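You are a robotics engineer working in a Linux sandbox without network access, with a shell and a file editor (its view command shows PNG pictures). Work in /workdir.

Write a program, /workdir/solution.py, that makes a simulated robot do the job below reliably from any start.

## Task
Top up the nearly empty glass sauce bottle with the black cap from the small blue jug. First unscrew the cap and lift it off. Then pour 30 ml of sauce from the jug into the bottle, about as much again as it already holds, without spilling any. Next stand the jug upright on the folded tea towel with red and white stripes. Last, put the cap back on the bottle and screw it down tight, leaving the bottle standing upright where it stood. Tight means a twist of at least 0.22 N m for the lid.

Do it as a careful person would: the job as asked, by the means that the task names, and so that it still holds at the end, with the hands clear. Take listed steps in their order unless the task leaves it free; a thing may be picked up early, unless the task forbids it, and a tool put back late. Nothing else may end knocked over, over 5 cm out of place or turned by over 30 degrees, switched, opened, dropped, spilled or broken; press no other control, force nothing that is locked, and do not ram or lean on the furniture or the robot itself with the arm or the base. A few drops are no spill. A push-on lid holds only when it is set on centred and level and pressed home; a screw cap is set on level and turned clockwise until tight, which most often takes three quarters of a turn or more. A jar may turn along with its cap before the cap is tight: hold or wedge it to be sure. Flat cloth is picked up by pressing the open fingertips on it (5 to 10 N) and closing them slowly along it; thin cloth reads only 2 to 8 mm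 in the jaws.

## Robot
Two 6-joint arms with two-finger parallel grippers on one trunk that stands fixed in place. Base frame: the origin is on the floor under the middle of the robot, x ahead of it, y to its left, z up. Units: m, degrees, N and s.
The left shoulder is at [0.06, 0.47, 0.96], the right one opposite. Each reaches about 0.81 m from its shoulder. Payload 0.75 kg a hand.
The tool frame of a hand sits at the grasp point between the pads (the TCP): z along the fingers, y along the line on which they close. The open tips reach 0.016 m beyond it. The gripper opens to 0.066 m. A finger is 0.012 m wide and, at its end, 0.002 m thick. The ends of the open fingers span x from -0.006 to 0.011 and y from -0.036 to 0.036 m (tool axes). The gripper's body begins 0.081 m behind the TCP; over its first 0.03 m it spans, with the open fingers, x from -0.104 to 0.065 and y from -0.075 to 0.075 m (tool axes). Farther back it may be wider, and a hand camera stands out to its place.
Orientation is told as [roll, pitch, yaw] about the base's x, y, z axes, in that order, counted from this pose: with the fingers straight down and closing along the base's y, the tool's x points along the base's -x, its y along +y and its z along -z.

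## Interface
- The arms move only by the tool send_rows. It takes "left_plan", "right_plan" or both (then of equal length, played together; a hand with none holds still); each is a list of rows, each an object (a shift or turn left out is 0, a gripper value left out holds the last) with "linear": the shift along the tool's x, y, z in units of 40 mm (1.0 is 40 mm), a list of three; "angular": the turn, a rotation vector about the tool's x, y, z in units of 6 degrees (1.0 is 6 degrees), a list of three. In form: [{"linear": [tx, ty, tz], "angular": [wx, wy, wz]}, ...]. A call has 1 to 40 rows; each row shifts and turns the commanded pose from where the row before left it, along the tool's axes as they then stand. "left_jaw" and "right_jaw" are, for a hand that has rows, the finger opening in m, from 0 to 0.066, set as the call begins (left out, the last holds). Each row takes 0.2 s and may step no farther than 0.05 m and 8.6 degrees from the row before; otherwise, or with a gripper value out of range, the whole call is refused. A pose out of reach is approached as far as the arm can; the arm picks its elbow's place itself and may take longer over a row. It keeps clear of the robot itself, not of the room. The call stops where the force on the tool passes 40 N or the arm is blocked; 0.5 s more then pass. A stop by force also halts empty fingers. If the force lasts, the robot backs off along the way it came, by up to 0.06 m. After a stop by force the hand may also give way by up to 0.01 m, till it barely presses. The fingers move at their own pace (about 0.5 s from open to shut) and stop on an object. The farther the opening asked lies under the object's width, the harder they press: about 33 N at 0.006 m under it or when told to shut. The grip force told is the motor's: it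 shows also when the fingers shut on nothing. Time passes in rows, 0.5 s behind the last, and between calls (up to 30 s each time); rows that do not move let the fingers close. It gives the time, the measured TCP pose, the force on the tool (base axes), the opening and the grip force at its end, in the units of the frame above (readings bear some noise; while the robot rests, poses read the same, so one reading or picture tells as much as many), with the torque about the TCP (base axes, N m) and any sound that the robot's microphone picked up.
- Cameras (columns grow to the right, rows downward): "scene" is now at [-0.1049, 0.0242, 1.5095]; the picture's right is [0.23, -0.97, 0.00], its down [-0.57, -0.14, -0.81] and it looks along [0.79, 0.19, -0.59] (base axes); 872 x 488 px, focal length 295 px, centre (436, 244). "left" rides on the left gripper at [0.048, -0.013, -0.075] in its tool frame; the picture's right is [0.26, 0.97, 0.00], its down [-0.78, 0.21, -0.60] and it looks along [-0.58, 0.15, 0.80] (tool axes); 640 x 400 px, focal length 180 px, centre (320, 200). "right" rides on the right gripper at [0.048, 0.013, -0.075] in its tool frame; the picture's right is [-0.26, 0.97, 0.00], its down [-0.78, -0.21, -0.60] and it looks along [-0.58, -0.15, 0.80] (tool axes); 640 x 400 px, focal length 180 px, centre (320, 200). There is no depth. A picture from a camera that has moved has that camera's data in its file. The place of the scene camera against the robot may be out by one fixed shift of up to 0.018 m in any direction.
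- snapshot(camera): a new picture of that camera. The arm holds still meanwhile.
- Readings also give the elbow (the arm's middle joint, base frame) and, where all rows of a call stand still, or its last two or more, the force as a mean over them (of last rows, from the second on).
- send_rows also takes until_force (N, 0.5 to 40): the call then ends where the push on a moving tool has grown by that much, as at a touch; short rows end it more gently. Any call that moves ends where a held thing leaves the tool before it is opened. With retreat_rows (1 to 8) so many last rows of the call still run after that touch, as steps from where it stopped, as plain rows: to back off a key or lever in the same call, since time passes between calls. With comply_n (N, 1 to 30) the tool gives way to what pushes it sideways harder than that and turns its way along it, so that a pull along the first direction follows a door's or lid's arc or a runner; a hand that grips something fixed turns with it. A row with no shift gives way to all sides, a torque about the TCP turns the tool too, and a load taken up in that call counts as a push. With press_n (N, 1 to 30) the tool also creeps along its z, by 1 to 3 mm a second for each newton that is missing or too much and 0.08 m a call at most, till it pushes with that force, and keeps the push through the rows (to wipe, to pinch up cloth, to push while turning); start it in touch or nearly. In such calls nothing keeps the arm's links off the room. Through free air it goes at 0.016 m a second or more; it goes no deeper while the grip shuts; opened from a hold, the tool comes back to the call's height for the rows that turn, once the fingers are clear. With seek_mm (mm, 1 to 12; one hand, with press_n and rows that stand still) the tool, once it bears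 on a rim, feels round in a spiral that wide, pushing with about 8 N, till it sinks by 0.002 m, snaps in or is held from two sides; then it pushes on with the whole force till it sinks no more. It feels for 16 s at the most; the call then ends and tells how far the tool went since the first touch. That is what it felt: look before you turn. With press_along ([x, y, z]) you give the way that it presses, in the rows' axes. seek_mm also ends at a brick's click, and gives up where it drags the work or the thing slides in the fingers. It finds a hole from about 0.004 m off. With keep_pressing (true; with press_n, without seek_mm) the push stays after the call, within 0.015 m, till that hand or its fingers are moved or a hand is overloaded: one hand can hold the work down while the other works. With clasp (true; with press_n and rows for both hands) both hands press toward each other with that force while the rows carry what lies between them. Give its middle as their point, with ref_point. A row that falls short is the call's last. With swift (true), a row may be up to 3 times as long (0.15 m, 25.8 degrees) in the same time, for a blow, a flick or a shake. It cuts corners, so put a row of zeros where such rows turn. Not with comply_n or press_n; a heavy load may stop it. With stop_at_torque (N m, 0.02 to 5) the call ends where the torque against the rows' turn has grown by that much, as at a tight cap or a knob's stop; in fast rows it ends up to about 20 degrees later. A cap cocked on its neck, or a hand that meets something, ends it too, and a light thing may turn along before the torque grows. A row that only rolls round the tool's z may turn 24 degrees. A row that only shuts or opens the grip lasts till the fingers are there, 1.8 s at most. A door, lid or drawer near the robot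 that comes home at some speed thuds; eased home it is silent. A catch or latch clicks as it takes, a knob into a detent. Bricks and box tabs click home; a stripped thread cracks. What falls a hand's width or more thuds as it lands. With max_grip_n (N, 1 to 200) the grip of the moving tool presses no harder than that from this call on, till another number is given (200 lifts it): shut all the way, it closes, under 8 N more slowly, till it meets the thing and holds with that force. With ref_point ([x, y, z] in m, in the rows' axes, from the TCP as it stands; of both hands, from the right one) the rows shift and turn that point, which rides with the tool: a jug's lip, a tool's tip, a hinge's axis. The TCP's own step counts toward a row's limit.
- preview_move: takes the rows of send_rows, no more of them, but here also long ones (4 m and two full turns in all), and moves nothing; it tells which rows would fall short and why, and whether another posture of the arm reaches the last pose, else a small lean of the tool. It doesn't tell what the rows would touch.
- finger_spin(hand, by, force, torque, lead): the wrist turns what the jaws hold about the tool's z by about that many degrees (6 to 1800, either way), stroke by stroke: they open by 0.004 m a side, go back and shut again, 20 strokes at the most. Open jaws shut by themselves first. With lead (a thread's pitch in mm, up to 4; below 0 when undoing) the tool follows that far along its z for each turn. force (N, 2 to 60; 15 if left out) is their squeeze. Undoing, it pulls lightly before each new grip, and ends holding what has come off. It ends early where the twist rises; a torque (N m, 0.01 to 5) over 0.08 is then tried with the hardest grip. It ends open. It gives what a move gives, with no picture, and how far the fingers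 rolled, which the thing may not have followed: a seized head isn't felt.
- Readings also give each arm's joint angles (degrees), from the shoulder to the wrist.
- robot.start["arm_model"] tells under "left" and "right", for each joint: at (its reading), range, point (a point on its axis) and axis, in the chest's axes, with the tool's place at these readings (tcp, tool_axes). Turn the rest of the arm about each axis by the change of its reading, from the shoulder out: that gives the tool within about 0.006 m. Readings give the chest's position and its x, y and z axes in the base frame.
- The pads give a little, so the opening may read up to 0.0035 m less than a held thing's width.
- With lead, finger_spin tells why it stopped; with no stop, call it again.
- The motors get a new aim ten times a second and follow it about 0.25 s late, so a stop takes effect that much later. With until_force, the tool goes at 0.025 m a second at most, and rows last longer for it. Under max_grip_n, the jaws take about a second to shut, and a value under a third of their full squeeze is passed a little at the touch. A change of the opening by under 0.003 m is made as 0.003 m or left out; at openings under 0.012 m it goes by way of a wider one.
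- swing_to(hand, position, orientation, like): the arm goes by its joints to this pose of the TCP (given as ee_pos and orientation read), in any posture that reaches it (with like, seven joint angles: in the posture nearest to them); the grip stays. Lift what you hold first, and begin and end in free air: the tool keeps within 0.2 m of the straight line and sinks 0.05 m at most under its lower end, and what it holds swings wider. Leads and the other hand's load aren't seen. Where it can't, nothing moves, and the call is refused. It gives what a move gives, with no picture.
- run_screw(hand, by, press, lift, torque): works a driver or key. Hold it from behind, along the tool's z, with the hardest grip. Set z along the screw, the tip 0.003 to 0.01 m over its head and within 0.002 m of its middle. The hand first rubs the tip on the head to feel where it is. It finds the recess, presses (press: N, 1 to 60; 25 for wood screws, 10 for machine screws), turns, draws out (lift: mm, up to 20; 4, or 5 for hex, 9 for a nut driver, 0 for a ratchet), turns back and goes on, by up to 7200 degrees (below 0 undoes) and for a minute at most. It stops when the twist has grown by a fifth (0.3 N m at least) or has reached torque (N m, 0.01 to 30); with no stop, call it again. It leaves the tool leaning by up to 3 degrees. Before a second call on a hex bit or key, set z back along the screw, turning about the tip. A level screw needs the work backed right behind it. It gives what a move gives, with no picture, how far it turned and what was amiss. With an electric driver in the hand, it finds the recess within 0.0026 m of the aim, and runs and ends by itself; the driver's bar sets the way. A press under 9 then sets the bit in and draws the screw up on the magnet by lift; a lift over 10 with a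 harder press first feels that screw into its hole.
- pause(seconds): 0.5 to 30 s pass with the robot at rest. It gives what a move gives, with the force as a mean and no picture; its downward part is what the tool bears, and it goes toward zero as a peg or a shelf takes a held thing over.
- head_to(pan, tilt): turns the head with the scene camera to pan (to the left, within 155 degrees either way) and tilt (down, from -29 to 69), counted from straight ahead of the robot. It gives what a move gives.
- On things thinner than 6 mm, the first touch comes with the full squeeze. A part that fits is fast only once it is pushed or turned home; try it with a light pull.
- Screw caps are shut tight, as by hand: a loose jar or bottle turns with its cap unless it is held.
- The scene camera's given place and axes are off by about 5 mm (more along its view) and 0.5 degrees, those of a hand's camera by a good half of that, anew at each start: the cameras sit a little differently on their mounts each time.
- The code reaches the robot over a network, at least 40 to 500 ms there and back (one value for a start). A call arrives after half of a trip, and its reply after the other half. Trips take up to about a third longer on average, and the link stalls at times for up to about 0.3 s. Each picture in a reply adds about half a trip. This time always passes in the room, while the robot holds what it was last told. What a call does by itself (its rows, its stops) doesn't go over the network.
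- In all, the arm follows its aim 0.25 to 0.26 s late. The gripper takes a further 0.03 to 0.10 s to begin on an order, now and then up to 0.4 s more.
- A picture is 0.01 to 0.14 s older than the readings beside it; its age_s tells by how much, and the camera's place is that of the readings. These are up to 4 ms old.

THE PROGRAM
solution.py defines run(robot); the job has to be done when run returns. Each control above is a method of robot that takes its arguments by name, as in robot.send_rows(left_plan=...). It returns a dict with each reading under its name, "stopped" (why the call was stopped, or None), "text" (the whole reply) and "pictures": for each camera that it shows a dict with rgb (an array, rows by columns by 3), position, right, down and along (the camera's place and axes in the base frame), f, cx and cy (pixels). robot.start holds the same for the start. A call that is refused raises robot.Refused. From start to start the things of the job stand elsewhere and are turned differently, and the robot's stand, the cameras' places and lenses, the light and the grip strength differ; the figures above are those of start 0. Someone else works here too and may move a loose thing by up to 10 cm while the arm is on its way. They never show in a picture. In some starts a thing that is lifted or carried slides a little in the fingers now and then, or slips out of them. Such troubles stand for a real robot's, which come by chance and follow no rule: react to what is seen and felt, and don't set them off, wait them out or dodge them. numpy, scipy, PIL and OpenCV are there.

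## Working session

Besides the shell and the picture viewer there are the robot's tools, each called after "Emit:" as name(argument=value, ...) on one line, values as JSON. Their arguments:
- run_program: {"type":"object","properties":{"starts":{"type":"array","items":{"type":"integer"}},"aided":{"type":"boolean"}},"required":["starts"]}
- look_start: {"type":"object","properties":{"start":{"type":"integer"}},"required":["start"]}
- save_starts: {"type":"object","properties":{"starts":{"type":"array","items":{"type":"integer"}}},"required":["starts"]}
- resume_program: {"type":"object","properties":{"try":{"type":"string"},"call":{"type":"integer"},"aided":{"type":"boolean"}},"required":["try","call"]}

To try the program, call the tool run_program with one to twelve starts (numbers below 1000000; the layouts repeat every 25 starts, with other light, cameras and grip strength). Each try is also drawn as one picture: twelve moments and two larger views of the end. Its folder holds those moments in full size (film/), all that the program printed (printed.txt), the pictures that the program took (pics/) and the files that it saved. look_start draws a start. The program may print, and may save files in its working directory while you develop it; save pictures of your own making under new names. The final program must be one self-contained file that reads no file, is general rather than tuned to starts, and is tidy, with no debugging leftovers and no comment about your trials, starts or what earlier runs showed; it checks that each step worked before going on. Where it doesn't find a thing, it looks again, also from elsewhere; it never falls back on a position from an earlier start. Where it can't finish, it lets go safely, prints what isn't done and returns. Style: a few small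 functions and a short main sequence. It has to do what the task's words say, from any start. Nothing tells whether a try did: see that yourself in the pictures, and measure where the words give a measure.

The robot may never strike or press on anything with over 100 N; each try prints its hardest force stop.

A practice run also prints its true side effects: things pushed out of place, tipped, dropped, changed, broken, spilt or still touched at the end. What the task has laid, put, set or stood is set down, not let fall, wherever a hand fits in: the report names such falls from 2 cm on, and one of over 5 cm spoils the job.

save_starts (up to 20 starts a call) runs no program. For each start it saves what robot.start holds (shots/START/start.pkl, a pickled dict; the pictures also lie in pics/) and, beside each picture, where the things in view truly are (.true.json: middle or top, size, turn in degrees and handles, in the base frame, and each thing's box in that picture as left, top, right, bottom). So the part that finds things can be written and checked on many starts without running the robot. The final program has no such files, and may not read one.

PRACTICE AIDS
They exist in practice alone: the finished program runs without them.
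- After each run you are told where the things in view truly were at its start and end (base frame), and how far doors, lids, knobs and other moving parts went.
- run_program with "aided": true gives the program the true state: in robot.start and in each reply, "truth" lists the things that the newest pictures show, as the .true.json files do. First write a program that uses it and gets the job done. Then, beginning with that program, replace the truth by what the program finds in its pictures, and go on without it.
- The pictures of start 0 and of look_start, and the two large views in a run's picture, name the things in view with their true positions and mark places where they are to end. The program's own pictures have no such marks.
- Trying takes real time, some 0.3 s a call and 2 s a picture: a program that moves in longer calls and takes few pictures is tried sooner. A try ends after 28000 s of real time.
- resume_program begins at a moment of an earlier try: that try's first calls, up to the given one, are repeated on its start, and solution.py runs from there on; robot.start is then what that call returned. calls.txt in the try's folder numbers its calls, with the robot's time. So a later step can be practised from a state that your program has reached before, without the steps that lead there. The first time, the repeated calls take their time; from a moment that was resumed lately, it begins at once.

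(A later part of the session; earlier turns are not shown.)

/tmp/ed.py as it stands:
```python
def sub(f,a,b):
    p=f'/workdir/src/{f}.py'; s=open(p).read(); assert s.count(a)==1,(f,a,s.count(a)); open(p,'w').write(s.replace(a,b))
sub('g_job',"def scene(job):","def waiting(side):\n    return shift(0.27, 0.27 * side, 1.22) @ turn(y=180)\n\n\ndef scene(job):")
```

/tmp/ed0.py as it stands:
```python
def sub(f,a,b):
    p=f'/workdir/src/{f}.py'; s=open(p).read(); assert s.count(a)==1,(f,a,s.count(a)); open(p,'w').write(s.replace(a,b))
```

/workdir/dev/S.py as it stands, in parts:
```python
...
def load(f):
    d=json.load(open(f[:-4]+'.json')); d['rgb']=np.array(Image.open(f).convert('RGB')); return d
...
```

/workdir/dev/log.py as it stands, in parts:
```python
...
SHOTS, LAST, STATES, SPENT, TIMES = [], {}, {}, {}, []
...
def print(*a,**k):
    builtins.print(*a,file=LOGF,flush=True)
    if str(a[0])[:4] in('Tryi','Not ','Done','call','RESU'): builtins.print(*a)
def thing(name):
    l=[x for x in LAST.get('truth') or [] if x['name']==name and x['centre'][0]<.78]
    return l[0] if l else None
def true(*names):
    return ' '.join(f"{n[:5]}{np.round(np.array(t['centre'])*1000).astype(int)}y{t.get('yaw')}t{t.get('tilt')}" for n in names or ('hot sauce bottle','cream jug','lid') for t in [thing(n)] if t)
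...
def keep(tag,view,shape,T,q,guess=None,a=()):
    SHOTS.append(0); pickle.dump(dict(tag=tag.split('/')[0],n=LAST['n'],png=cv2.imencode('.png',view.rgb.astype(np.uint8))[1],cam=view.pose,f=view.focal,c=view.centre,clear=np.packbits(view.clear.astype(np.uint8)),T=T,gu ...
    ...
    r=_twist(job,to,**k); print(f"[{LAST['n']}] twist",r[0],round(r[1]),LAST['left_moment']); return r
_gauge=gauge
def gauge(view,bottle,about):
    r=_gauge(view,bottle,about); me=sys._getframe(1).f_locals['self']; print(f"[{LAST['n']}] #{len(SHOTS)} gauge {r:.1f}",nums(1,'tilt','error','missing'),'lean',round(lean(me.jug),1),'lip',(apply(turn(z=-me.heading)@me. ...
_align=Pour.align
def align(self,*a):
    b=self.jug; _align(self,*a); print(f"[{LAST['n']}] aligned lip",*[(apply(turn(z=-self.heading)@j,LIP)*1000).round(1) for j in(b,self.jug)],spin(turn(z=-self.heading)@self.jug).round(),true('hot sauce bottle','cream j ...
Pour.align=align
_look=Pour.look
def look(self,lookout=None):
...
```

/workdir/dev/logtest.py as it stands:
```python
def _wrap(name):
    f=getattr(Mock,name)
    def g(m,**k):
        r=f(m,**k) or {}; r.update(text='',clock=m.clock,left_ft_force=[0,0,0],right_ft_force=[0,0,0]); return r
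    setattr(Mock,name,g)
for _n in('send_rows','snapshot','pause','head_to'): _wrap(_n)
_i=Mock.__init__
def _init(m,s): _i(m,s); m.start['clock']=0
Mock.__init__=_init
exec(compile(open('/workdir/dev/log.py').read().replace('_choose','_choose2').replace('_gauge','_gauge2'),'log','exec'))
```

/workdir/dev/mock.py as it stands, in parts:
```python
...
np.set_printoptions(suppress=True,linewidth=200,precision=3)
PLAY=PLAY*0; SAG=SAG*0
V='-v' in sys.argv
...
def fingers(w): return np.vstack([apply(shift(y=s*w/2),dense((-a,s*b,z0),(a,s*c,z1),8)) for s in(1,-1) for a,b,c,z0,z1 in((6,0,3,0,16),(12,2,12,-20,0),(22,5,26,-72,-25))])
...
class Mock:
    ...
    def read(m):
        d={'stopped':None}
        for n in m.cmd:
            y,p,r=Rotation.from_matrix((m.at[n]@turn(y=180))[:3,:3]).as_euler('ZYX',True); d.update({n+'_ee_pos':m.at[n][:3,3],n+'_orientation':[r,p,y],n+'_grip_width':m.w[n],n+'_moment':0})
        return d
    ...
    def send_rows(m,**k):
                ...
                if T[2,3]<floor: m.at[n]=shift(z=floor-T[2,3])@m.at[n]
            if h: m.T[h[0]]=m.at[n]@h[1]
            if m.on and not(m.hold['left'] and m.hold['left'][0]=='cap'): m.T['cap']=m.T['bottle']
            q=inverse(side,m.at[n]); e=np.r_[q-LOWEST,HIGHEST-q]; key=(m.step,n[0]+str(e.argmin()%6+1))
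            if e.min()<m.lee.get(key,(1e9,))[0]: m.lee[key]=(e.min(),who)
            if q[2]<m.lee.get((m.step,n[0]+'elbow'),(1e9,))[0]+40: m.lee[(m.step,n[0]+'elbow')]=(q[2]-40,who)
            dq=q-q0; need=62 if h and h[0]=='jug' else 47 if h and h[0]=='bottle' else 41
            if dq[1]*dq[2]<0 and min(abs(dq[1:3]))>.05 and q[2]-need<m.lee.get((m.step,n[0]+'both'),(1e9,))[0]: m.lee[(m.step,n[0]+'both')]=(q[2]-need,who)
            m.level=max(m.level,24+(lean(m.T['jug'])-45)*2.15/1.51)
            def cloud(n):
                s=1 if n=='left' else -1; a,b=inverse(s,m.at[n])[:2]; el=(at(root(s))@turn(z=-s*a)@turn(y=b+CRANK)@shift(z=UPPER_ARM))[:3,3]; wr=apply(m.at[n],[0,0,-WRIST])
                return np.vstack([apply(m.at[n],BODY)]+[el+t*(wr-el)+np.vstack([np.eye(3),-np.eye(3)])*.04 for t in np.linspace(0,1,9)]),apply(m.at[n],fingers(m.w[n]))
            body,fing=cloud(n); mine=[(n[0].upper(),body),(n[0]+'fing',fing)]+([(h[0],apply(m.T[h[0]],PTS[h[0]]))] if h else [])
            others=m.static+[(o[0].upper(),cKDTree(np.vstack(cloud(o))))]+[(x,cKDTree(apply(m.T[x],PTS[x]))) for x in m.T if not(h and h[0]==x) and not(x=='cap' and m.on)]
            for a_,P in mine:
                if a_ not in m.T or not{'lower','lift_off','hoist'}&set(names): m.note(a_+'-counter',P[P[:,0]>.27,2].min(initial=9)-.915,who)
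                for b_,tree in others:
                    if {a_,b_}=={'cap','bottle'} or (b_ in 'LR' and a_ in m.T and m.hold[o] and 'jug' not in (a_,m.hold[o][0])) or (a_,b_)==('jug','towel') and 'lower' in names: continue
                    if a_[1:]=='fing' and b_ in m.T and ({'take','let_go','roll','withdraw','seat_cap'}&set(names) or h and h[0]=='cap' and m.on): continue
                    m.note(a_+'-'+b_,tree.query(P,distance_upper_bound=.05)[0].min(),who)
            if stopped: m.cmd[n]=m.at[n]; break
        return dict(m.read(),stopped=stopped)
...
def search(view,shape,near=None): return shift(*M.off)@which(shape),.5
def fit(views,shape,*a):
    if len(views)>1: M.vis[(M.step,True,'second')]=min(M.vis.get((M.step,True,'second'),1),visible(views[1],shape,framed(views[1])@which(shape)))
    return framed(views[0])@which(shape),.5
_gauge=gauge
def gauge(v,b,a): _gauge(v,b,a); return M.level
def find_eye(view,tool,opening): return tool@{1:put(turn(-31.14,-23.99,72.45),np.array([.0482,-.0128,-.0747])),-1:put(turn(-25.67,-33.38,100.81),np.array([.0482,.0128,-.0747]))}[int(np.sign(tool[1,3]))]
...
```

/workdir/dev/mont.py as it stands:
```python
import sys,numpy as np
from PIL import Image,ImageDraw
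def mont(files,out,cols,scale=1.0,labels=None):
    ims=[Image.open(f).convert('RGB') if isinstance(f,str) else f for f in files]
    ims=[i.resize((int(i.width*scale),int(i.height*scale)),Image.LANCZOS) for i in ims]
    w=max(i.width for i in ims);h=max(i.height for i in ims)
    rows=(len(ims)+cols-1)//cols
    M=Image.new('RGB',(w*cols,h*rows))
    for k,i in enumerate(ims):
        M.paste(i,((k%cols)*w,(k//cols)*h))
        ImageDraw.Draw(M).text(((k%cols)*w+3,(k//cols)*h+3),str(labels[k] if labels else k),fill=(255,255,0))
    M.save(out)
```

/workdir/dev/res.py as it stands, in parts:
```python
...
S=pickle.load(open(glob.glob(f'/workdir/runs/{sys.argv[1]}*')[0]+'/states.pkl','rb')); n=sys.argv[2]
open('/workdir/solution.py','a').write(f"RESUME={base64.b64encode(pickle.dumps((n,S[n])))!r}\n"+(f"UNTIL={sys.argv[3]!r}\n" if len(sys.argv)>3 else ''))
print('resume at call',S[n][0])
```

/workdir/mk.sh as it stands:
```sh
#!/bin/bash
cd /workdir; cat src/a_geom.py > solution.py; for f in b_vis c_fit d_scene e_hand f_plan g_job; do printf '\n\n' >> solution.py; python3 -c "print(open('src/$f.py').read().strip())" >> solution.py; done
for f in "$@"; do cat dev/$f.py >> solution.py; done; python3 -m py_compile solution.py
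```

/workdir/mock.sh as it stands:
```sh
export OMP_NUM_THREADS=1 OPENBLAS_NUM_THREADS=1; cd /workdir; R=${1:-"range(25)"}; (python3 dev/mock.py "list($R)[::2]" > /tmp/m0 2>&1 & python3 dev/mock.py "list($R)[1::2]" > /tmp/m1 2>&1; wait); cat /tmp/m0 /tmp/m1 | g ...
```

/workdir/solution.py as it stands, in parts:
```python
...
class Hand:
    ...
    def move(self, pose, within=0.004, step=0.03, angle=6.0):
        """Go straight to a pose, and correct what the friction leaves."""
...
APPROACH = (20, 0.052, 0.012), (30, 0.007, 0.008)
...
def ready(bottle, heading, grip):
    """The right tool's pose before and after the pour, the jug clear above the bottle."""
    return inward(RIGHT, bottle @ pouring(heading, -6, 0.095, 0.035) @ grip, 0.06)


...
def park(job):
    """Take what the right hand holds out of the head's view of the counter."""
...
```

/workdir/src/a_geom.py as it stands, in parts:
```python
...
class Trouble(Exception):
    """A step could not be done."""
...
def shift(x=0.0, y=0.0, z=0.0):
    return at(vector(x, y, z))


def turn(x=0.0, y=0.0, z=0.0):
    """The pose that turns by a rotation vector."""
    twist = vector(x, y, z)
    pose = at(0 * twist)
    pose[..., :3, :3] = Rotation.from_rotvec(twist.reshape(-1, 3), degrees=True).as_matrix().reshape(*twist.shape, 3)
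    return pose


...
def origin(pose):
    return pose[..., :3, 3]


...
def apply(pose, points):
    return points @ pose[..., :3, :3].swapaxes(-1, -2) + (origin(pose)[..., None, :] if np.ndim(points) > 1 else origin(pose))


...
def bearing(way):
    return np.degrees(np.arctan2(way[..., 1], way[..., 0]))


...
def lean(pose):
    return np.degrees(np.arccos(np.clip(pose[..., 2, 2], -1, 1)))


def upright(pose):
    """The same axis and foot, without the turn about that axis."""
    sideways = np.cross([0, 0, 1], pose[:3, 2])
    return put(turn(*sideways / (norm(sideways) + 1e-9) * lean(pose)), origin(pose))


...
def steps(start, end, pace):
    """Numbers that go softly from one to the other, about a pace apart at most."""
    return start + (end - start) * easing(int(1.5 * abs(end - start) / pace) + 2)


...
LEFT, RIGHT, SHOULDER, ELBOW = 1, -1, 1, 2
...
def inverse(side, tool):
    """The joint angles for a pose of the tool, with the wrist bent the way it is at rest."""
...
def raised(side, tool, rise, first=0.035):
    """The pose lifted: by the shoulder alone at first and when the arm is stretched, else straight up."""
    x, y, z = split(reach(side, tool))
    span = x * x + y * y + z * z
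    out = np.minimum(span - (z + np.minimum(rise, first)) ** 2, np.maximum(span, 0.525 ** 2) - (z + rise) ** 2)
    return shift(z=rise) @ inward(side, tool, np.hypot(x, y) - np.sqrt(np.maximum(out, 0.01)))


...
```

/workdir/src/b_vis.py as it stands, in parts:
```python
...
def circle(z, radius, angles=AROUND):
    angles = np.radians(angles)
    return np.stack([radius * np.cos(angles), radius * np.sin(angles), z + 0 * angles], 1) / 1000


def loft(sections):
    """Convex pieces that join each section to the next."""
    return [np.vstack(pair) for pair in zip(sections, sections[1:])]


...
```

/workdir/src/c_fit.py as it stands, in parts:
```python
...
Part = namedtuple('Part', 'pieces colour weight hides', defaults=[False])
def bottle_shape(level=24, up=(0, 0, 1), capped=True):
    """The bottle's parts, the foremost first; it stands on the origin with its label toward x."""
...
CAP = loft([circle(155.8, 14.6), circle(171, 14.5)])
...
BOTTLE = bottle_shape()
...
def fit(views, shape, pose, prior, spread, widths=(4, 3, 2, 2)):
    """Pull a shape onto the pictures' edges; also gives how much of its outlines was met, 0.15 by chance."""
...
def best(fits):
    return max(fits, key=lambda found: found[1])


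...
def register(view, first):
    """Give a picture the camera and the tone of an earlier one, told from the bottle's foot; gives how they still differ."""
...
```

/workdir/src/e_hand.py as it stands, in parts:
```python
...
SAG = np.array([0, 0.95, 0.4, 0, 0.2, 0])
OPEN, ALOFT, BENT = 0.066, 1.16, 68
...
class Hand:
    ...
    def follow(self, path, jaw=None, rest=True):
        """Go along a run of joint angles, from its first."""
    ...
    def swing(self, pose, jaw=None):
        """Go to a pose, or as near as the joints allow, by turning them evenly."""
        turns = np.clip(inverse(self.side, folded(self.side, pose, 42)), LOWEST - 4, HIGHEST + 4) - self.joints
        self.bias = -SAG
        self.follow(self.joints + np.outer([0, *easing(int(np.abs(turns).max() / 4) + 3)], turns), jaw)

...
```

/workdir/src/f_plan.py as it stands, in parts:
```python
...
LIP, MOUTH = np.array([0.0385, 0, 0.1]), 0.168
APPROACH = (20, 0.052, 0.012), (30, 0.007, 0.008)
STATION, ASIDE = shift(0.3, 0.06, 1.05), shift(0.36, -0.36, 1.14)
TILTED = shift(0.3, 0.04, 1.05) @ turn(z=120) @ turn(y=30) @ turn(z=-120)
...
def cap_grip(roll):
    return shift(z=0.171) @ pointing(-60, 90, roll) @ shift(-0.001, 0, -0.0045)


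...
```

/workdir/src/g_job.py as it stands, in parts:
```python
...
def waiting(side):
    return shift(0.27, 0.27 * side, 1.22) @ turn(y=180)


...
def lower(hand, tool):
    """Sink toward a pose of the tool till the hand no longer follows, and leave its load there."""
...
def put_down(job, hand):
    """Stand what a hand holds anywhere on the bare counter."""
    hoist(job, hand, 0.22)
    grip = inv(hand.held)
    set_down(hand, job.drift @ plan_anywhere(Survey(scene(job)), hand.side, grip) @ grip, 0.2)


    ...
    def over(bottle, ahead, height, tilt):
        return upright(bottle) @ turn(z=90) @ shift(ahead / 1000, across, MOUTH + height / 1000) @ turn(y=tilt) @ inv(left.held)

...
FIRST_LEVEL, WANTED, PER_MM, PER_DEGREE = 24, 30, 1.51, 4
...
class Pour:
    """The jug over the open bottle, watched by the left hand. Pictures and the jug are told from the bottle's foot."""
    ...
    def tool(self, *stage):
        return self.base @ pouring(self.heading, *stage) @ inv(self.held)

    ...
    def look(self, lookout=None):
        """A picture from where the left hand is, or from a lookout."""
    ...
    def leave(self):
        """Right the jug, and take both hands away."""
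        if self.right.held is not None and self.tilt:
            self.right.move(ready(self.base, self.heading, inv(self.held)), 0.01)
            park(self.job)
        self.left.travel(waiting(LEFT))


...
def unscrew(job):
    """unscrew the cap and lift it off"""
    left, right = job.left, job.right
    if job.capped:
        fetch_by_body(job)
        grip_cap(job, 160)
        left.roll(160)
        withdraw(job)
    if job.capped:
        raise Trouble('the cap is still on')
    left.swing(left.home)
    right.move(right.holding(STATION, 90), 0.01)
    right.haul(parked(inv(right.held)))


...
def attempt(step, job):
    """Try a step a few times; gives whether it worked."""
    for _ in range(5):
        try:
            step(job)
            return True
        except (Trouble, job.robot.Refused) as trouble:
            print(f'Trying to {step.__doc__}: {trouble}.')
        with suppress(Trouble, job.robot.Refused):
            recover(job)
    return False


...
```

View /tmp/a.png

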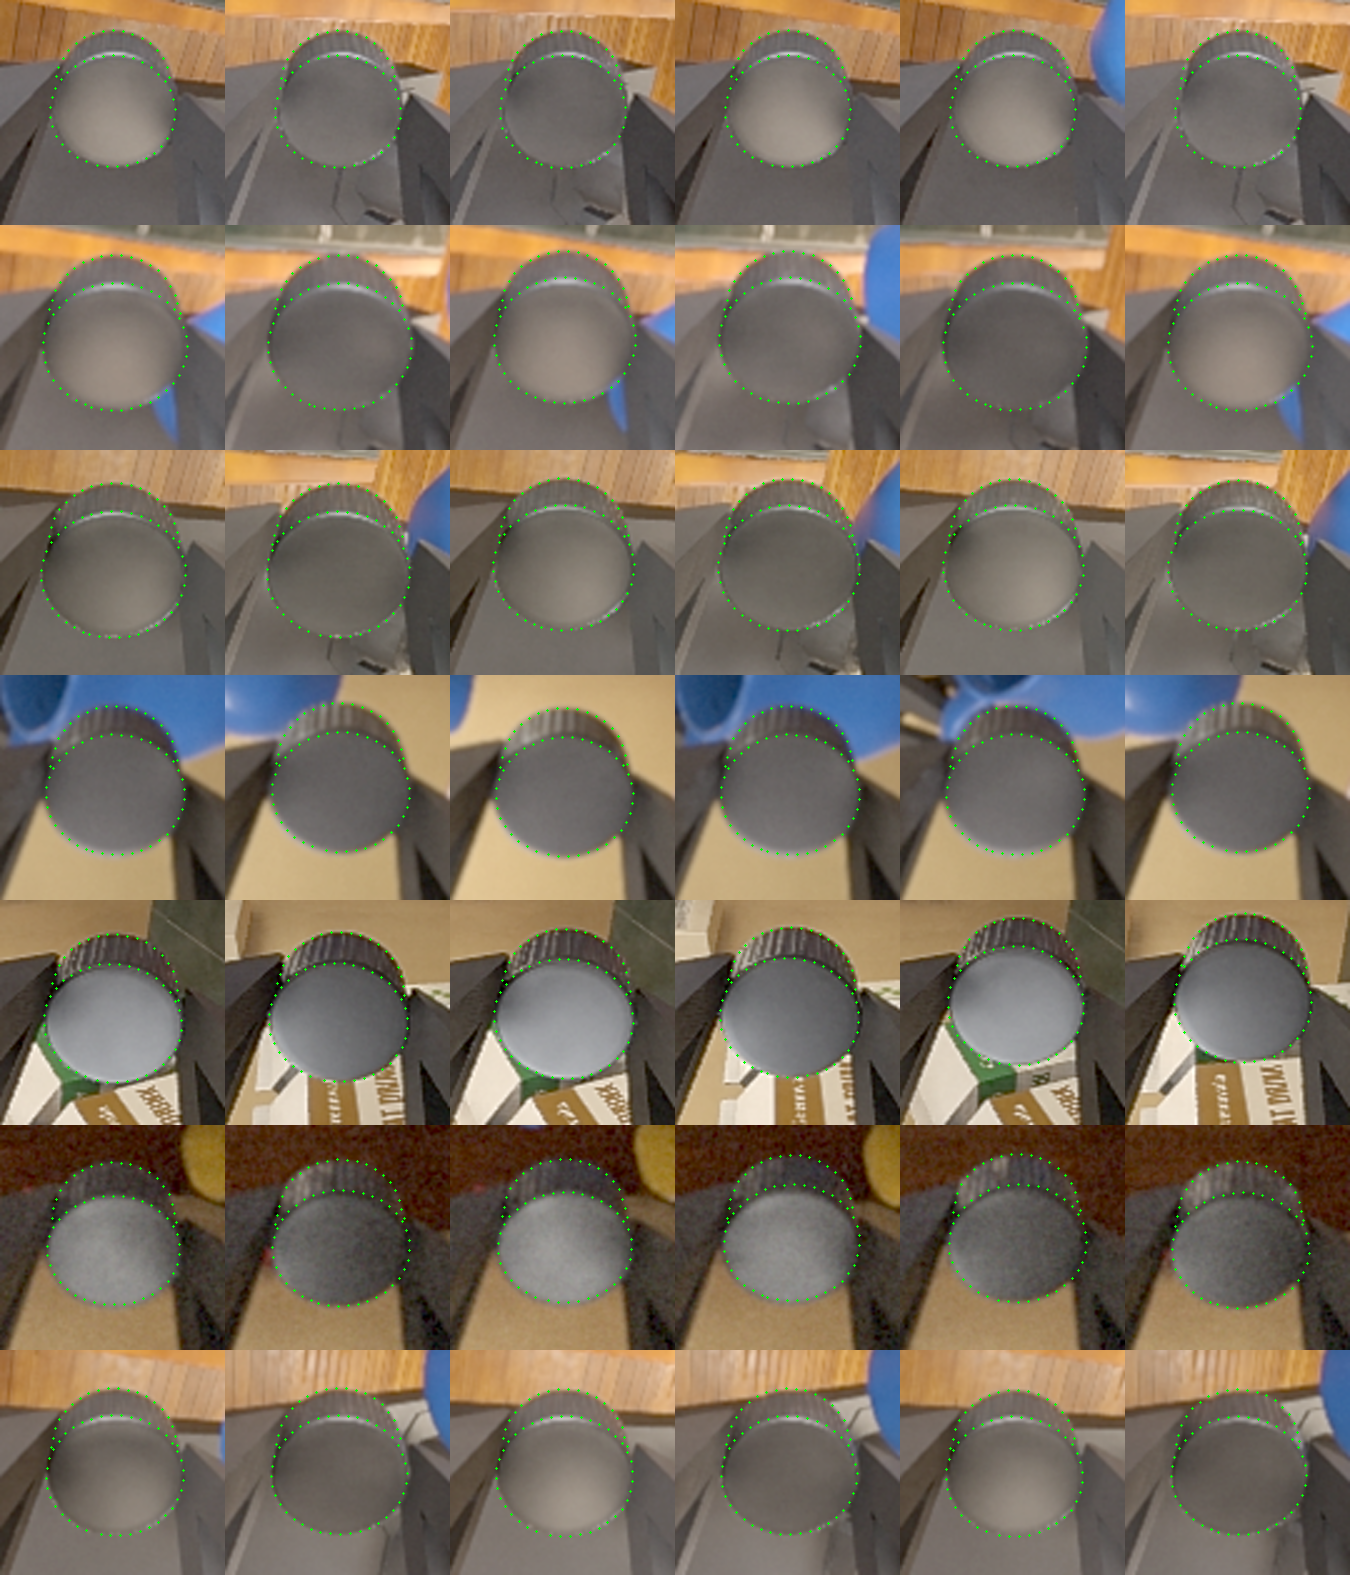

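```bash
cd /workdir; cat /tmp/ed0.py - > /tmp/ed.py <<'E'
sub('c_fit',"BOTTLE = bottle_shape()\n","BOTTLE = bottle_shape()\nLID = [Part([circle(15.2, 14.4)], None, 0.7, True), Part(loft([circle(0, 14.6), circle(15.2, 14.5)]), 'black', 1)]\n")
sub('f_plan',"shift(-0.001, 0, -0.0045)","shift(-0.001, 0, 0.0005)")
sub('g_job','''    left.swing(TILTED @ cap_grip(roll) @ shift(0.04, 0, -0.09), 0.048)''','''    left.swing(TILTED @ cap_grip(roll) @ shift(0.04, 0, -0.095), 0.048)''')
sub('g_job',"0.0285, (0.045, 0.022))","0.0285, (0.05, 0.027))")
sub('g_job','''    left.held = turn(x=180) @ upright(turn(x=180) @ left.held @ shift(z=0.1558))
    left.cover = [apply(left.held @ shift(z=-0.1558), piece) for piece in CAP]
''','''    hold_cap(left, turn(x=180) @ upright(turn(x=180) @ left.held @ shift(z=0.1558)))


def hold_cap(left, held):
    """Note where the middle of the cap's open end is in the hand."""
    left.held, left.cover = held, [apply(held, piece) for piece in LID[1].pieces]


def check_cap(left):
    """See how far the cap has slid in the fingers."""
    view = left.look()
    view.pose, view.clear = left.eye, np.ones_like(view.clear)
    guesses = [shift(x, 0, z) @ left.held for x, z in product((-0.003, 0, 0.003), np.arange(-0.002, 0.013, 0.002))]
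    held, quality = best(fit([view], LID, guess, guess, [0.005, 3e-4, 0.01, 0.3, 5, 0.3]) for guess in guesses)
    if quality > 0.28:
        hold_cap(left, held)
''')
sub('g_job','''        left.swing(over(TILTED, 5, 80, 22))
    shape, bottle''','''        left.swing(over(TILTED, 5, 80, 22))
    check_cap(left)
    shape, bottle''')
sub('e_hand','''    def climb(self, poses):
        self.follow(inverse(self.side, np.concatenate([[self.pose], poses])))
''','''    def brace(self, up):
        """Make shoulder and elbow bear the same way, as their frictions read as a hard push when they are opposed."""
        self.bias = np.r_[self.bias[0], -SAG[1:3] + (HEAVE if up else DROOP), self.bias[3:]]

    def climb(self, poses):
        """Raise or sink a load through the poses."""
        path = inverse(self.side, np.concatenate([[self.pose], poses]))
        turns = path[-1] - path[0]
        self.brace(turns[SHOULDER if abs(turns[SHOULDER]) > 0.5 else ELBOW] < 0)
        self.follow(path)
''')
sub('e_hand',"OPEN, ALOFT, BENT =","HEAVE, DROOP = np.array([-1.3, -0.9]), np.array([0, 0.4])\nOPEN, ALOFT, BENT =")
sub('g_job','''def lower(hand, tool):
    """Sink toward a pose of the tool till the hand no longer follows, and leave its load there."""
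    hand.climb(raised(hand.side, tool, steps((hand.pose - tool)[2, 3], 0.035, 0.018)))
    path''','''def land(hand):
    """Sink till the hand no longer follows, and leave its load there."""
    hand.brace(False)
    path''')
sub('g_job','''def set_down(hand, tool, height):''','''def lower(hand, tool):
    hand.climb(raised(hand.side, tool, steps((hand.pose - tool)[2, 3], 0.04, 0.018)))
    land(hand)


def set_down(hand, tool, height):''')
sub('g_job','''        with suppress(Trouble, job.robot.Refused):
            put_down(job, hand)
''','''        with suppress(Trouble, job.robot.Refused):
            put_down(job, hand)
        with suppress(Trouble, job.robot.Refused):
            if hand.held is not None:
                land(hand)
''')
E
python3 /tmp/ed.py; cd dev; cat > w1.py <<'E'
from S import *
P=[]
for s in range(25):
    t=json.load(open(f'/workdir/shots/{s}/pics/000_scene.true.json'))['things']; g=lambda n:[x for x in t if x['name']==n][0]
    P.append([*g('folded tea towel')['centre'][:2],*g('hot sauce bottle')['centre'][:2],*g('cream jug')['centre'][:2]])
P=np.array(P); print(P.min(0),P.max(0))
E
python3 w1.py; ls ../runs/032_start7/film | head -3
```

```text
[ 0.354 -0.292  0.359 -0.056  0.34   0.07 ] [0.545 0.033 0.659 0.287 0.618 0.287]
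00_0s.png
01_45s.png
02_87s.png
```

```bash
cd /workdir; cat /tmp/ed0.py - > /tmp/ed.py <<'E'
sub('g_job',"def waiting(side):\n    return shift(0.27, 0.27 * side, 1.22) @ turn(y=180)\n\n\n","")
sub('g_job',"waiting(LEFT)","WAITING")
sub('f_plan',"STATION, ASIDE = shift(0.3, 0.06, 1.05), shift(0.36, -0.36, 1.14)","STATION, ASIDE, WAITING = shift(0.3, 0.06, 1.05), shift(0.36, -0.36, 1.14), shift(0.27, 0.27, 1.21) @ turn(y=180)")
sub('g_job','''        raise Trouble('the cap is still on')
    left.swing(left.home)''','''        raise Trouble('the cap is still on')
    left.swing(WAITING)''')
def dsub(f,a,b):
    p=f'/workdir/dev/{f}.py'; s=open(p).read(); assert s.count(a)==1,(f,a,s.count(a)); open(p,'w').write(s.replace(a,b))
dsub('mock',"PLAY=PLAY*0; SAG=SAG*0","PLAY=PLAY*0; SAG=SAG*0; HEAVE=HEAVE*0; DROOP=DROOP*0")
dsub('mock',"(lean(m.T['jug'])-45)*2.15/1.51","(lean(m.T['jug'])-52)*4/1.51")
dsub('mock',"def gauge(v,b,a): _gauge(v,b,a); return M.level","def gauge(*a): _gauge(*a); return M.level\ndef register(v,f): return 1.")
dsub('mock',"def fit(views,shape,*a):\n","def fit(views,shape,*a):\n    if shape is LID: return M.hold['left'][1]@shift(z=.1558)@turn(z=bearing((inv(M.hold['left'][1])@a[0])[:3,0])),.5\n")
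dsub('mock',"{'lower','lift_off','hoist'}","{'lower','land','lift_off','hoist'}")
s=open('/workdir/dev/log.py').read()
a=s.index("_gauge=gauge"); b=s.index("_align=Pour.align")
s=s[:a]+'''_gauge=gauge
def gauge(view,first,label,start,noise):
    r=_gauge(view,first,label,start,noise); me=sys._getframe(1).f_locals['self']; j=thing('cream jug')
    print(f"[{LAST['n']}] #{len(SHOTS)} gauge {LAST['clock']:.1f}s tilt {me.tilt:.1f} lean {lean(me.jug):.1f} true {j and j.get('tilt')} ml {PER_MM*(r-FIRST_LEVEL):.1f} noise {noise:.2f} lip",(apply(turn(z=-me.heading)@me.jug,LIP)*1000).round(1)); keep('gauge',view,BOTTLE[1:],turn(z=label),r,me.jug); return r
_check_cap=check_cap
def check_cap(left):
    b=left.held; _check_cap(left); print(f"[{LAST['n']}] check_cap",(origin(b)*1000).round(1),(origin(left.held)*1000).round(1))
'''+s[b:]
open('/workdir/dev/log.py','w').write(s)
E
python3 /tmp/ed.py; export OMP_NUM_THREADS=1 OPENBLAS_NUM_THREADS=1; python3 dev/mock.py "[7]" | cut -c1-600; mkdir -p /tmp/lt; cd /tmp/lt; EXTRA="exec(open('/workdir/dev/logtest.py').read())" python3 /workdir/dev/mock.py "[7]" | cut -c1-300; grep "gauge\|check_cap" log.txt | cut -c1-120
```

```text
== 7 calls 196 clock 645 18s off 4 yaw 45 movejug=0.28 jug[0.36 0.14]h0.165 standbot=0.31 pourpou=0.48[105,90,1,38] takebot=0.41
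    stand_bottle:bottle-towel=17(set_down/lower/land63) screw_on:bottle-towel=18(fetch_by_body/lift_off/climb138)
Done.
calls 271 clock 644.8000000000061 real 20 {'snapshot': 0.0, 'send_rows': 10.6, 'pause': 0.0} cpu 20 MB 192 06:32:40
== 7 calls 196 clock 645 20s off 4 yaw 45 movejug=0.28 jug[0.36 0.14]h0.165 standbot=0.31 pourpou=0.48[105,90,1,38] takebot=0.41
    lift_bottle:bottle-counter=0(lift_bottle/fetch_by_neck/grasp/take/grip/grip/call/g5) move_jug:jug-counter=0(move_jug/grasp/take/grip/grip/call/g24) stand_bottle:bottle-towel=17(stand_bottle/set_down/lower/land/call/g63) pour:jug-counter=-0(pour/fetch_jug/grasp/take/grip/grip/call/g80) screw_on:b
[125] #40 gauge 319.6s tilt 36.0 lean 36.0 true None ml 0.0 noise 1.00 lip [  4.5   0.  189.3]
[127] #41 gauge 321.8s tilt 38.0 lean 38.0 true None ml 0.0 noise 1.00 lip [  4.5   0.  187.9]
[129] #42 gauge 324.0s tilt 40.0 lean 40.0 true None ml 0.0 noise 1.00 lip [  4.5   0.  186.5]
[131] #43 gauge 326.2s tilt 42.0 lean 42.0 true None ml 0.0 noise 1.00 lip [  4.5   0.  185.1]
[133] #44 gauge 328.4s tilt 44.0 lean 44.0 true None ml 0.0 noise 1.00 lip [  4.5   0.  183.7]
[135] #45 gauge 330.6s tilt 46.0 lean 46.0 true None ml 0.0 noise 1.00 lip [  4.5  -0.  183. ]
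[137] #46 gauge 332.8s tilt 48.0 lean 48.0 true None ml 0.0 noise 1.00 lip [  4.5  -0.  183. ]
[139] #47 gauge 335.0s tilt 50.0 lean 50.0 true None ml 0.0 noise 1.00 lip [  4.5  -0.  183. ]
[141] #48 gauge 337.2s tilt 52.0 lean 52.0 true None ml 0.0 noise 1.00 lip [  4.5   0.  183. ]
[143] #49 gauge 339.4s tilt 54.0 lean 54.0 true None ml 8.0 noise 1.00 lip [  4.5   0.  183. ]
[145] #50 gauge 341.6s tilt 55.2 lean 55.2 true None ml 12.7 noise 1.00 lip [  4.5  -0.  183. ]
[147] #51 gauge 343.8s tilt 56.2 lean 56.2 true None ml 16.9 noise 1.00 lip [  4.5  -0.  183. ]
[149] #52 gauge 346.0s tilt 57.0 lean 57.0 true None ml 19.9 noise 1.00 lip [  4.5   0.  183. ]
[151] #53 gauge 348.2s tilt 57.6 lean 57.6 true None ml 22.3 noise 1.00 lip [  4.5  -0.  183. ]
[153] #54 gauge 350.4s tilt 58.2 lean 58.2 true None ml 24.7 noise 1.00 lip [  4.5  -0.  183. ]
[155] #55 gauge 352.6s tilt 58.8 lean 58.8 true None ml 27.1 noise 1.00 lip [  4.5  -0.  183. ]
[157] #56 gauge 354.8s tilt 59.4 lean 59.4 true None ml 29.5 noise 1.00 lip [  4.5   0.  183. ]
[160] #57 gauge 360.0s tilt 45.4 lean 45.4 true None ml 29.5 noise 1.00 lip [  4.5   0.  183. ]
[202] check_cap [ 1.  -0.  14.7] [ 1.  -0.  14.7]
log:114: DeprecationWarning: Pickle, copy, and deepcopy support will be removed from itertools in Python 3.14.
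```

```bash
cd /workdir; ./mock.sh | sed -E 's/jug\[[^]]*\]//; s/set_down\///g' | cut -c1-330
```

```text
== 0  27s off 4 yaw -80 takebot=0.44 movejug=0.23 h0.165 standbot=0.26 pourpou=0.46[105,75,1,25] standtow=0.55
    lift_bottle:bottle-jug=14(hoist/climb7) stand_bottle:bottle-towel=1(lower/land68) screw_on:bottle-towel=2(lift_off/climb140)
== 2  28s off 7 yaw 70 movejug=0.25 h0.165 standbot=0.50 pourpou=0.60[105,75,1,38] pourpou=0.63[105,75,1,38]
== 4  26s off 7 yaw 100 movejug=0.31 h0.065 standbot=0.33 pourpou=0.44[105,75,1,38] standtow=0.50
== 6  26s off 8 yaw 90 movejug=0.24 h0.065 takehan=0.49 standbot=0.27 pourpou=0.34[60,75,1,5] takehan=0.40
    move_jug:lfing-stamp=15(lower/land34) move_jug:jug-stamp=16(lower/climb26) pour:R-towel=17(grasp/take/move77) pour:L-stamp=13(align/look/move87)
== 8  22s off 5 yaw 0 movejug=0.37 h0.165 standbot=0.49 pourpou=0.60[105,75,1,38] pourpou=0.62[105,75,1,38]
== 10  29s off 6 yaw 70 takebot=0.09 movejug=0.07 h0.165 standbot=0.42 pourpou=0.46[105,90,1,38]
    visliftBlift_off=0.18
== 12  31s off 7 yaw 30 movejug=0.15 h0.165 takehan=0.44 standbot=0.25 pourpou=0.49[90,75,1,38] standtow=0.52
    stand_bottle:bottle-towel=1(lower/land66) screw_on:bottle-towel=2(lift_off/climb136)
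== 14  26s off 7 yaw 90 movejug=0.30 h0.165 standbot=0.46 pourpou=0.54[105,75,1,38] pourpou=0.55[105,75,1,38] standtow=0.58
== 16  26s off 3 yaw -0 takebot=0.42 movejug=0.19 h0.165 standbot=0.28 pourpou=0.64[105,75,1,38] pourpou=0.66[105,75,1,38]
    stand_bottle:bottle-towel=1(lower/land69) screw_on:bottle-towel=1(lift_off/climb140)
== 18  28s off 3 yaw 70 movejug=0.24 h0.165 standbot=0.41 pourpou=0.59[105,90,1,38] pourpou=0.60[105,90,1,38]
    visliftBlift_off=0.19
== 20  31s off 4 yaw -0 takebot=0.55 movejug=0.18 h0.165 standbot=0.37 pourpou=0.50[105,90,1,38] takebot=0.41
== 22  31s off 4 yaw -0 movejug=0.31 h0.165 standbot=0.31 pourpou=0.34[105,60,1,38] pourpou=0.37[105,60,0,5]
    pour:jug-bottle=4(leave/move109)
== 24  35s off 4 yaw 0 movejug=0.17 h0.165 standbot=0.25 pourpou=0.39[105,90,0,5] standtow=0.56
    stand_bottle:bottle-towel=1(lower/land68) screw_on:bottle-towel=1(lift_off/climb136)
== 1  26s off 4 yaw -0 movejug=0.18 h0.165 standbot=0.27 pourpou=0.55[105,90,1,38] pourpou=0.57[105,90,1,38]
    stand_bottle:bottle-towel=1(lower/land68) screw_on:bottle-towel=2(lift_off/climb138)
== 3  22s off 4 yaw 30 movejug=0.20 h0.065 takehan=0.54 standbot=0.21 pourpou=0.30[75,60,0,5] pourpou=0.31[75,60,0,5] standtow=0.56
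    stand_bottle:bottle-towel=1(lower/land65) pour:rfing-towel=11(grasp/take/move77) screw_on:bottle-towel=2(lift_off/climb134)
== 5  23s off 3 yaw -0 movejug=0.21 h0.165 standbot=0.27 pourpou=0.53[105,90,1,38] pourpou=0.55[105,90,1,38] standtow=0.48
    stand_bottle:bottle-towel=1(lower/land65) screw_on:bottle-towel=1(lift_off/climb136)
== 7  29s off 4 yaw 45 movejug=0.28 h0.165 standbot=0.31 pourpou=0.48[105,90,1,38] takebot=0.41
    stand_bottle:bottle-towel=17(lower/land63) screw_on:bottle-towel=18(lift_off/climb138)
== 9  22s off 4 yaw 70 movejug=0.27 h0.165 takehan=0.45 standbot=0.33 pourpou=0.37[90,60,0,5]
    pour:R-towel=9(grasp/take/move77)
== 11  32s off 4 yaw -70 takebot=0.49 movejug=0.30 h0.165 standbot=0.35 pourpou=0.41[105,75,1,25] pourpou=0.46[105,90,0,5]
    pour:jug-towel=11(lift_off/climb81)
== 13  26s off 4 yaw 14 movejug=0.28 h0.165 standbot=0.32 pourpou=0.39[105,105,1,38] standtow=0.49 takebot=0.41
== 15  26s off 8 yaw 60 movejug=0.21 h0.065 takehan=0.59 standbot=0.22 pourpou=0.25[45,60,1,25] standtow=0.56
    pour:R-towel=17(grasp/take/move79) move_jug:lboth=-4deg(lower/land38)
== 17  29s off 7 yaw 0 takebot=0.41 movejug=0.22 h0.165 standbot=0.41 pourpou=0.63[105,90,1,38] pourpou=0.64[105,90,1,38]
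    move_jug:lfing-stamp=15(lower/land36) screw_on:bottle-towel=18(lift_off/climb138)
== 19  33s off 7 yaw 0 movejug=0.26 h0.065 standbot=0.28 pourpou=0.61[105,90,1,38]
    stand_bottle:bottle-towel=1(lower/land68) screw_on:bottle-towel=2(lift_off/climb140)
== 21  32s off 4 yaw 30 takebot=0.37 movejug=0.29 h0.165 takehan=0.44 standbot=0.36 pourpou=0.39[120,105,0,5] pourpou=0.40[120,105,0,5]
    lift_bottle:bottle-jug=12(hoist/climb7) pour:R-towel=10(grasp/take/move77)
== 23  27s off 7 yaw 0 movejug=0.24 h0.165 standbot=0.42 pourpou=0.50[105,90,1,38]
    move_jug:lboth=-6deg(lower/land38)
```

```bash
cd /workdir; cat /tmp/ed0.py - > /tmp/ed.py <<'E'
sub('g_job','''            self.right.move(ready(self.base, self.heading, inv(self.held)), 0.01)
            park(self.job)''','''            self.right.move(self.tool(*APPROACH[0]), 0.02, 0.015, 4)
            self.right.move(ready(self.base, self.heading, inv(self.held)), 0.02)
            park(self.job)''')
E
python3 /tmp/ed.py; export OMP_NUM_THREADS=1 OPENBLAS_NUM_THREADS=1; python3 dev/mock.py "[22]" | cut -c1-300; cat > dv.sh <<'E'
cd /workdir; ./mk.sh log; python3 - <<P
s=open('/workdir/solution.py').read(); a="for _ in range(5):\n        try:"; assert s.count(a)==1; open('/workdir/solution.py','w').write(s.replace(a,a.replace('5','${1:-3}')))
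P
E
chmod +x dv.sh; ./dv.sh 3
```

```text
== 22 calls 193 clock 635 27s off 4 yaw -0 movejug=0.31 jug[0.34 0.12]h0.165 standbot=0.31 pourpou=0.34[105,60,1,38] pourpou=0.37[105,60,0,5]
   
```

Emit:
run_program(starts=[0,10], aided=true)

```text
start 0: the program ran to its end; ended at 413 s after 142 calls; force stops 4, the hardest at 40 N; side effects: bottle was pushed out of place; picture: runs/033_start0/film.png
truly, at the start (base frame, m): hot sauce bottle middle [0.542, 0.097, 0.999], turned 124.0 degrees; cream jug middle [0.482, 0.187, 0.965], turned 180.0 degrees; folded tea towel middle [0.366, -0.09, 0.923], turned 151.0 degrees; lid middle [0.542, 0.097, 1.078], turned 124.0 degrees; empty seltzer can middle [0.368, 0.485, 0.976], turned -90.0 degrees; empty seltzer can middle [0.368, 0.4, 0.976], turned -90.0 degrees; empty seltzer can middle [0.368, 0.57, 0.976], turned -90.0 degrees; date stamp middle [0.378, 0.247, 0.954], turned -90.0 degrees; can crusher ram middle [0.628, 0.45, 1.134], slid to -0.0 (shut 0.0, open 0.126); label card middle [0.538, 0.277, 0.916], turned 0.0 degrees; can crusher lever middle [0.675, 0.406, 1.301], turned to -0.0 degrees (shut 0.0, open 115.0)
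truly, at the end (base frame, m): hot sauce bottle middle [0.327, 0.068, 0.999], turned -1.0 degrees; cream jug middle [0.528, 0.119, 0.965], turned 170.0 degrees; folded tea towel middle [0.366, -0.09, 0.923], turned 151.0 degrees; lid middle [0.347, 0.195, 1.112], turned -78.0 degrees; date stamp middle [0.378, 0.247, 0.954], turned -90.0 degrees; empty seltzer can middle [0.368, 0.4, 0.976], turned -90.0 degrees; label card middle [0.538, 0.277, 0.916], turned 0.0 degrees; empty seltzer can middle [0.368, 0.485, 0.976], turned -90.0 degrees; can crusher ram middle [0.628, 0.45, 1.134], slid to -0.0 (shut 0.0, open 0.126); empty carton middle [0.7, 0.05, 1.032], turned -90.0 degrees; returns cupboard drawer middle [0.489, 0.17, 0.751], slid to 0.0 (shut 0.0, open 0.42); empty seltzer can middle [0.368, 0.57, 0.976], turned -90.0 degrees; can crusher lever middle [0.675, 0.406, 1.301], turned to -0.0 degrees (shut 0.0, open 115.0); empty carton middle [0.7, -0.065, 1.032], turned -90.0 degrees
truly, parts that move: can crusher ram slides from 0 (shut) to 126 (open) mm: -0 at the start, -0 to -0 on the way, -0 at the end; can crusher lever turns from 0 (shut) to 115 (open) degrees: -0 at the start, -0 to -0 on the way, -0 at the end; returns cupboard drawer slides from 0 (shut) to 420 (open) mm: 0 at the start, 0 to 0 on the way, 0 at the end
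Trying to pour 30 ml into the bottle: the right hand was stopped: stopped in row 11 (right hand): the force on the tool passed its limit at 40 N (the readings are from after the stop); the commanded pose is now the measured one.
Trying to pour 30 ml into the bottle: the right hand was stopped: stopped in row 8 (right hand): the force on the tool passed its limit at 40 N (the readings are from after the stop); the commanded pose is now the measured one.
Trying to pour 30 ml into the bottle: the right hand was stopped: stopped in row 6 (right hand): the force on the tool passed its limit at 40 N (the readings are from after the stop); the commanded pose is now the measured one.
Not done: pour 30 ml into the bottle; stand the jug on the towel; put the cap back on and screw it tight; stand the bottle where it stood
calls 142 clock 412.4 real 2931 {'snapshot': 228.6, 'send_rows': 2625.7} cpu 79 MB 235 06:42:13

start 10: the program ran to its end; ended at 726 s after 284 calls; force stops 0; side effects: none; picture: runs/033_start10/film.png
truly, at the start (base frame, m): hot sauce bottle middle [0.462, 0.099, 0.999], turned 10.0 degrees; cream jug middle [0.618, 0.07, 0.965], turned 106.0 degrees; folded tea towel middle [0.487, -0.292, 0.923], turned 123.0 degrees; lid middle [0.462, 0.099, 1.078], turned 10.0 degrees; empty seltzer can middle [0.368, 0.42, 0.976], turned -90.0 degrees; empty seltzer can middle [0.368, 0.335, 0.976], turned -90.0 degrees; empty seltzer can middle [0.368, 0.25, 0.976], turned -90.0 degrees; dirty plate middle [0.458, 0.68, 0.927], turned 180.0 degrees; can crusher ram middle [0.628, 0.3, 1.134], slid to -0.0 (shut 0.0, open 0.126); date stamp middle [0.378, 0.151, 0.954], turned -90.0 degrees; label card middle [0.538, 0.181, 0.916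], turned 0.0 degrees; empty carton middle [0.7, -0.33, 1.032], turned -90.0 degrees
truly, at the end (base frame, m): hot sauce bottle middle [0.461, 0.092, 0.999], turned 67.0 degrees; cream jug middle [0.515, -0.271, 0.98], turned -162.0 degrees; folded tea towel middle [0.487, -0.292, 0.923], turned 123.0 degrees; lid middle [0.461, 0.092, 1.079], turned -128.0 degrees; empty seltzer can middle [0.368, 0.42, 0.976], turned -90.0 degrees; empty seltzer can middle [0.368, 0.335, 0.976], turned -90.0 degrees; empty seltzer can middle [0.368, 0.25, 0.976], turned -90.0 degrees; dirty plate middle [0.458, 0.68, 0.927], turned 180.0 degrees; can crusher ram middle [0.628, 0.3, 1.134], slid to -0.0 (shut 0.0, open 0.126); date stamp middle [0.378, 0.151, 0.954], turned -90.0 degrees
truly, parts that move: can crusher ram slides from 0 (shut) to 126 (open) mm: -0 at the start, -0 to -0 on the way, -0 at the end; can crusher lever turns from 0 (shut) to 115 (open) degrees: -0 at the start, -0 to -0 on the way, -0 at the end; returns cupboard drawer slides from 0 (shut) to 420 (open) mm: 0 at the start, 0 to 0 on the way, 0 at the end
Done.
calls 284 clock 725.8 real 3602 {'snapshot': 196.4, 'send_rows': 3229.0, 'pause': 18.4} cpu 161 MB 238 06:42:13
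```

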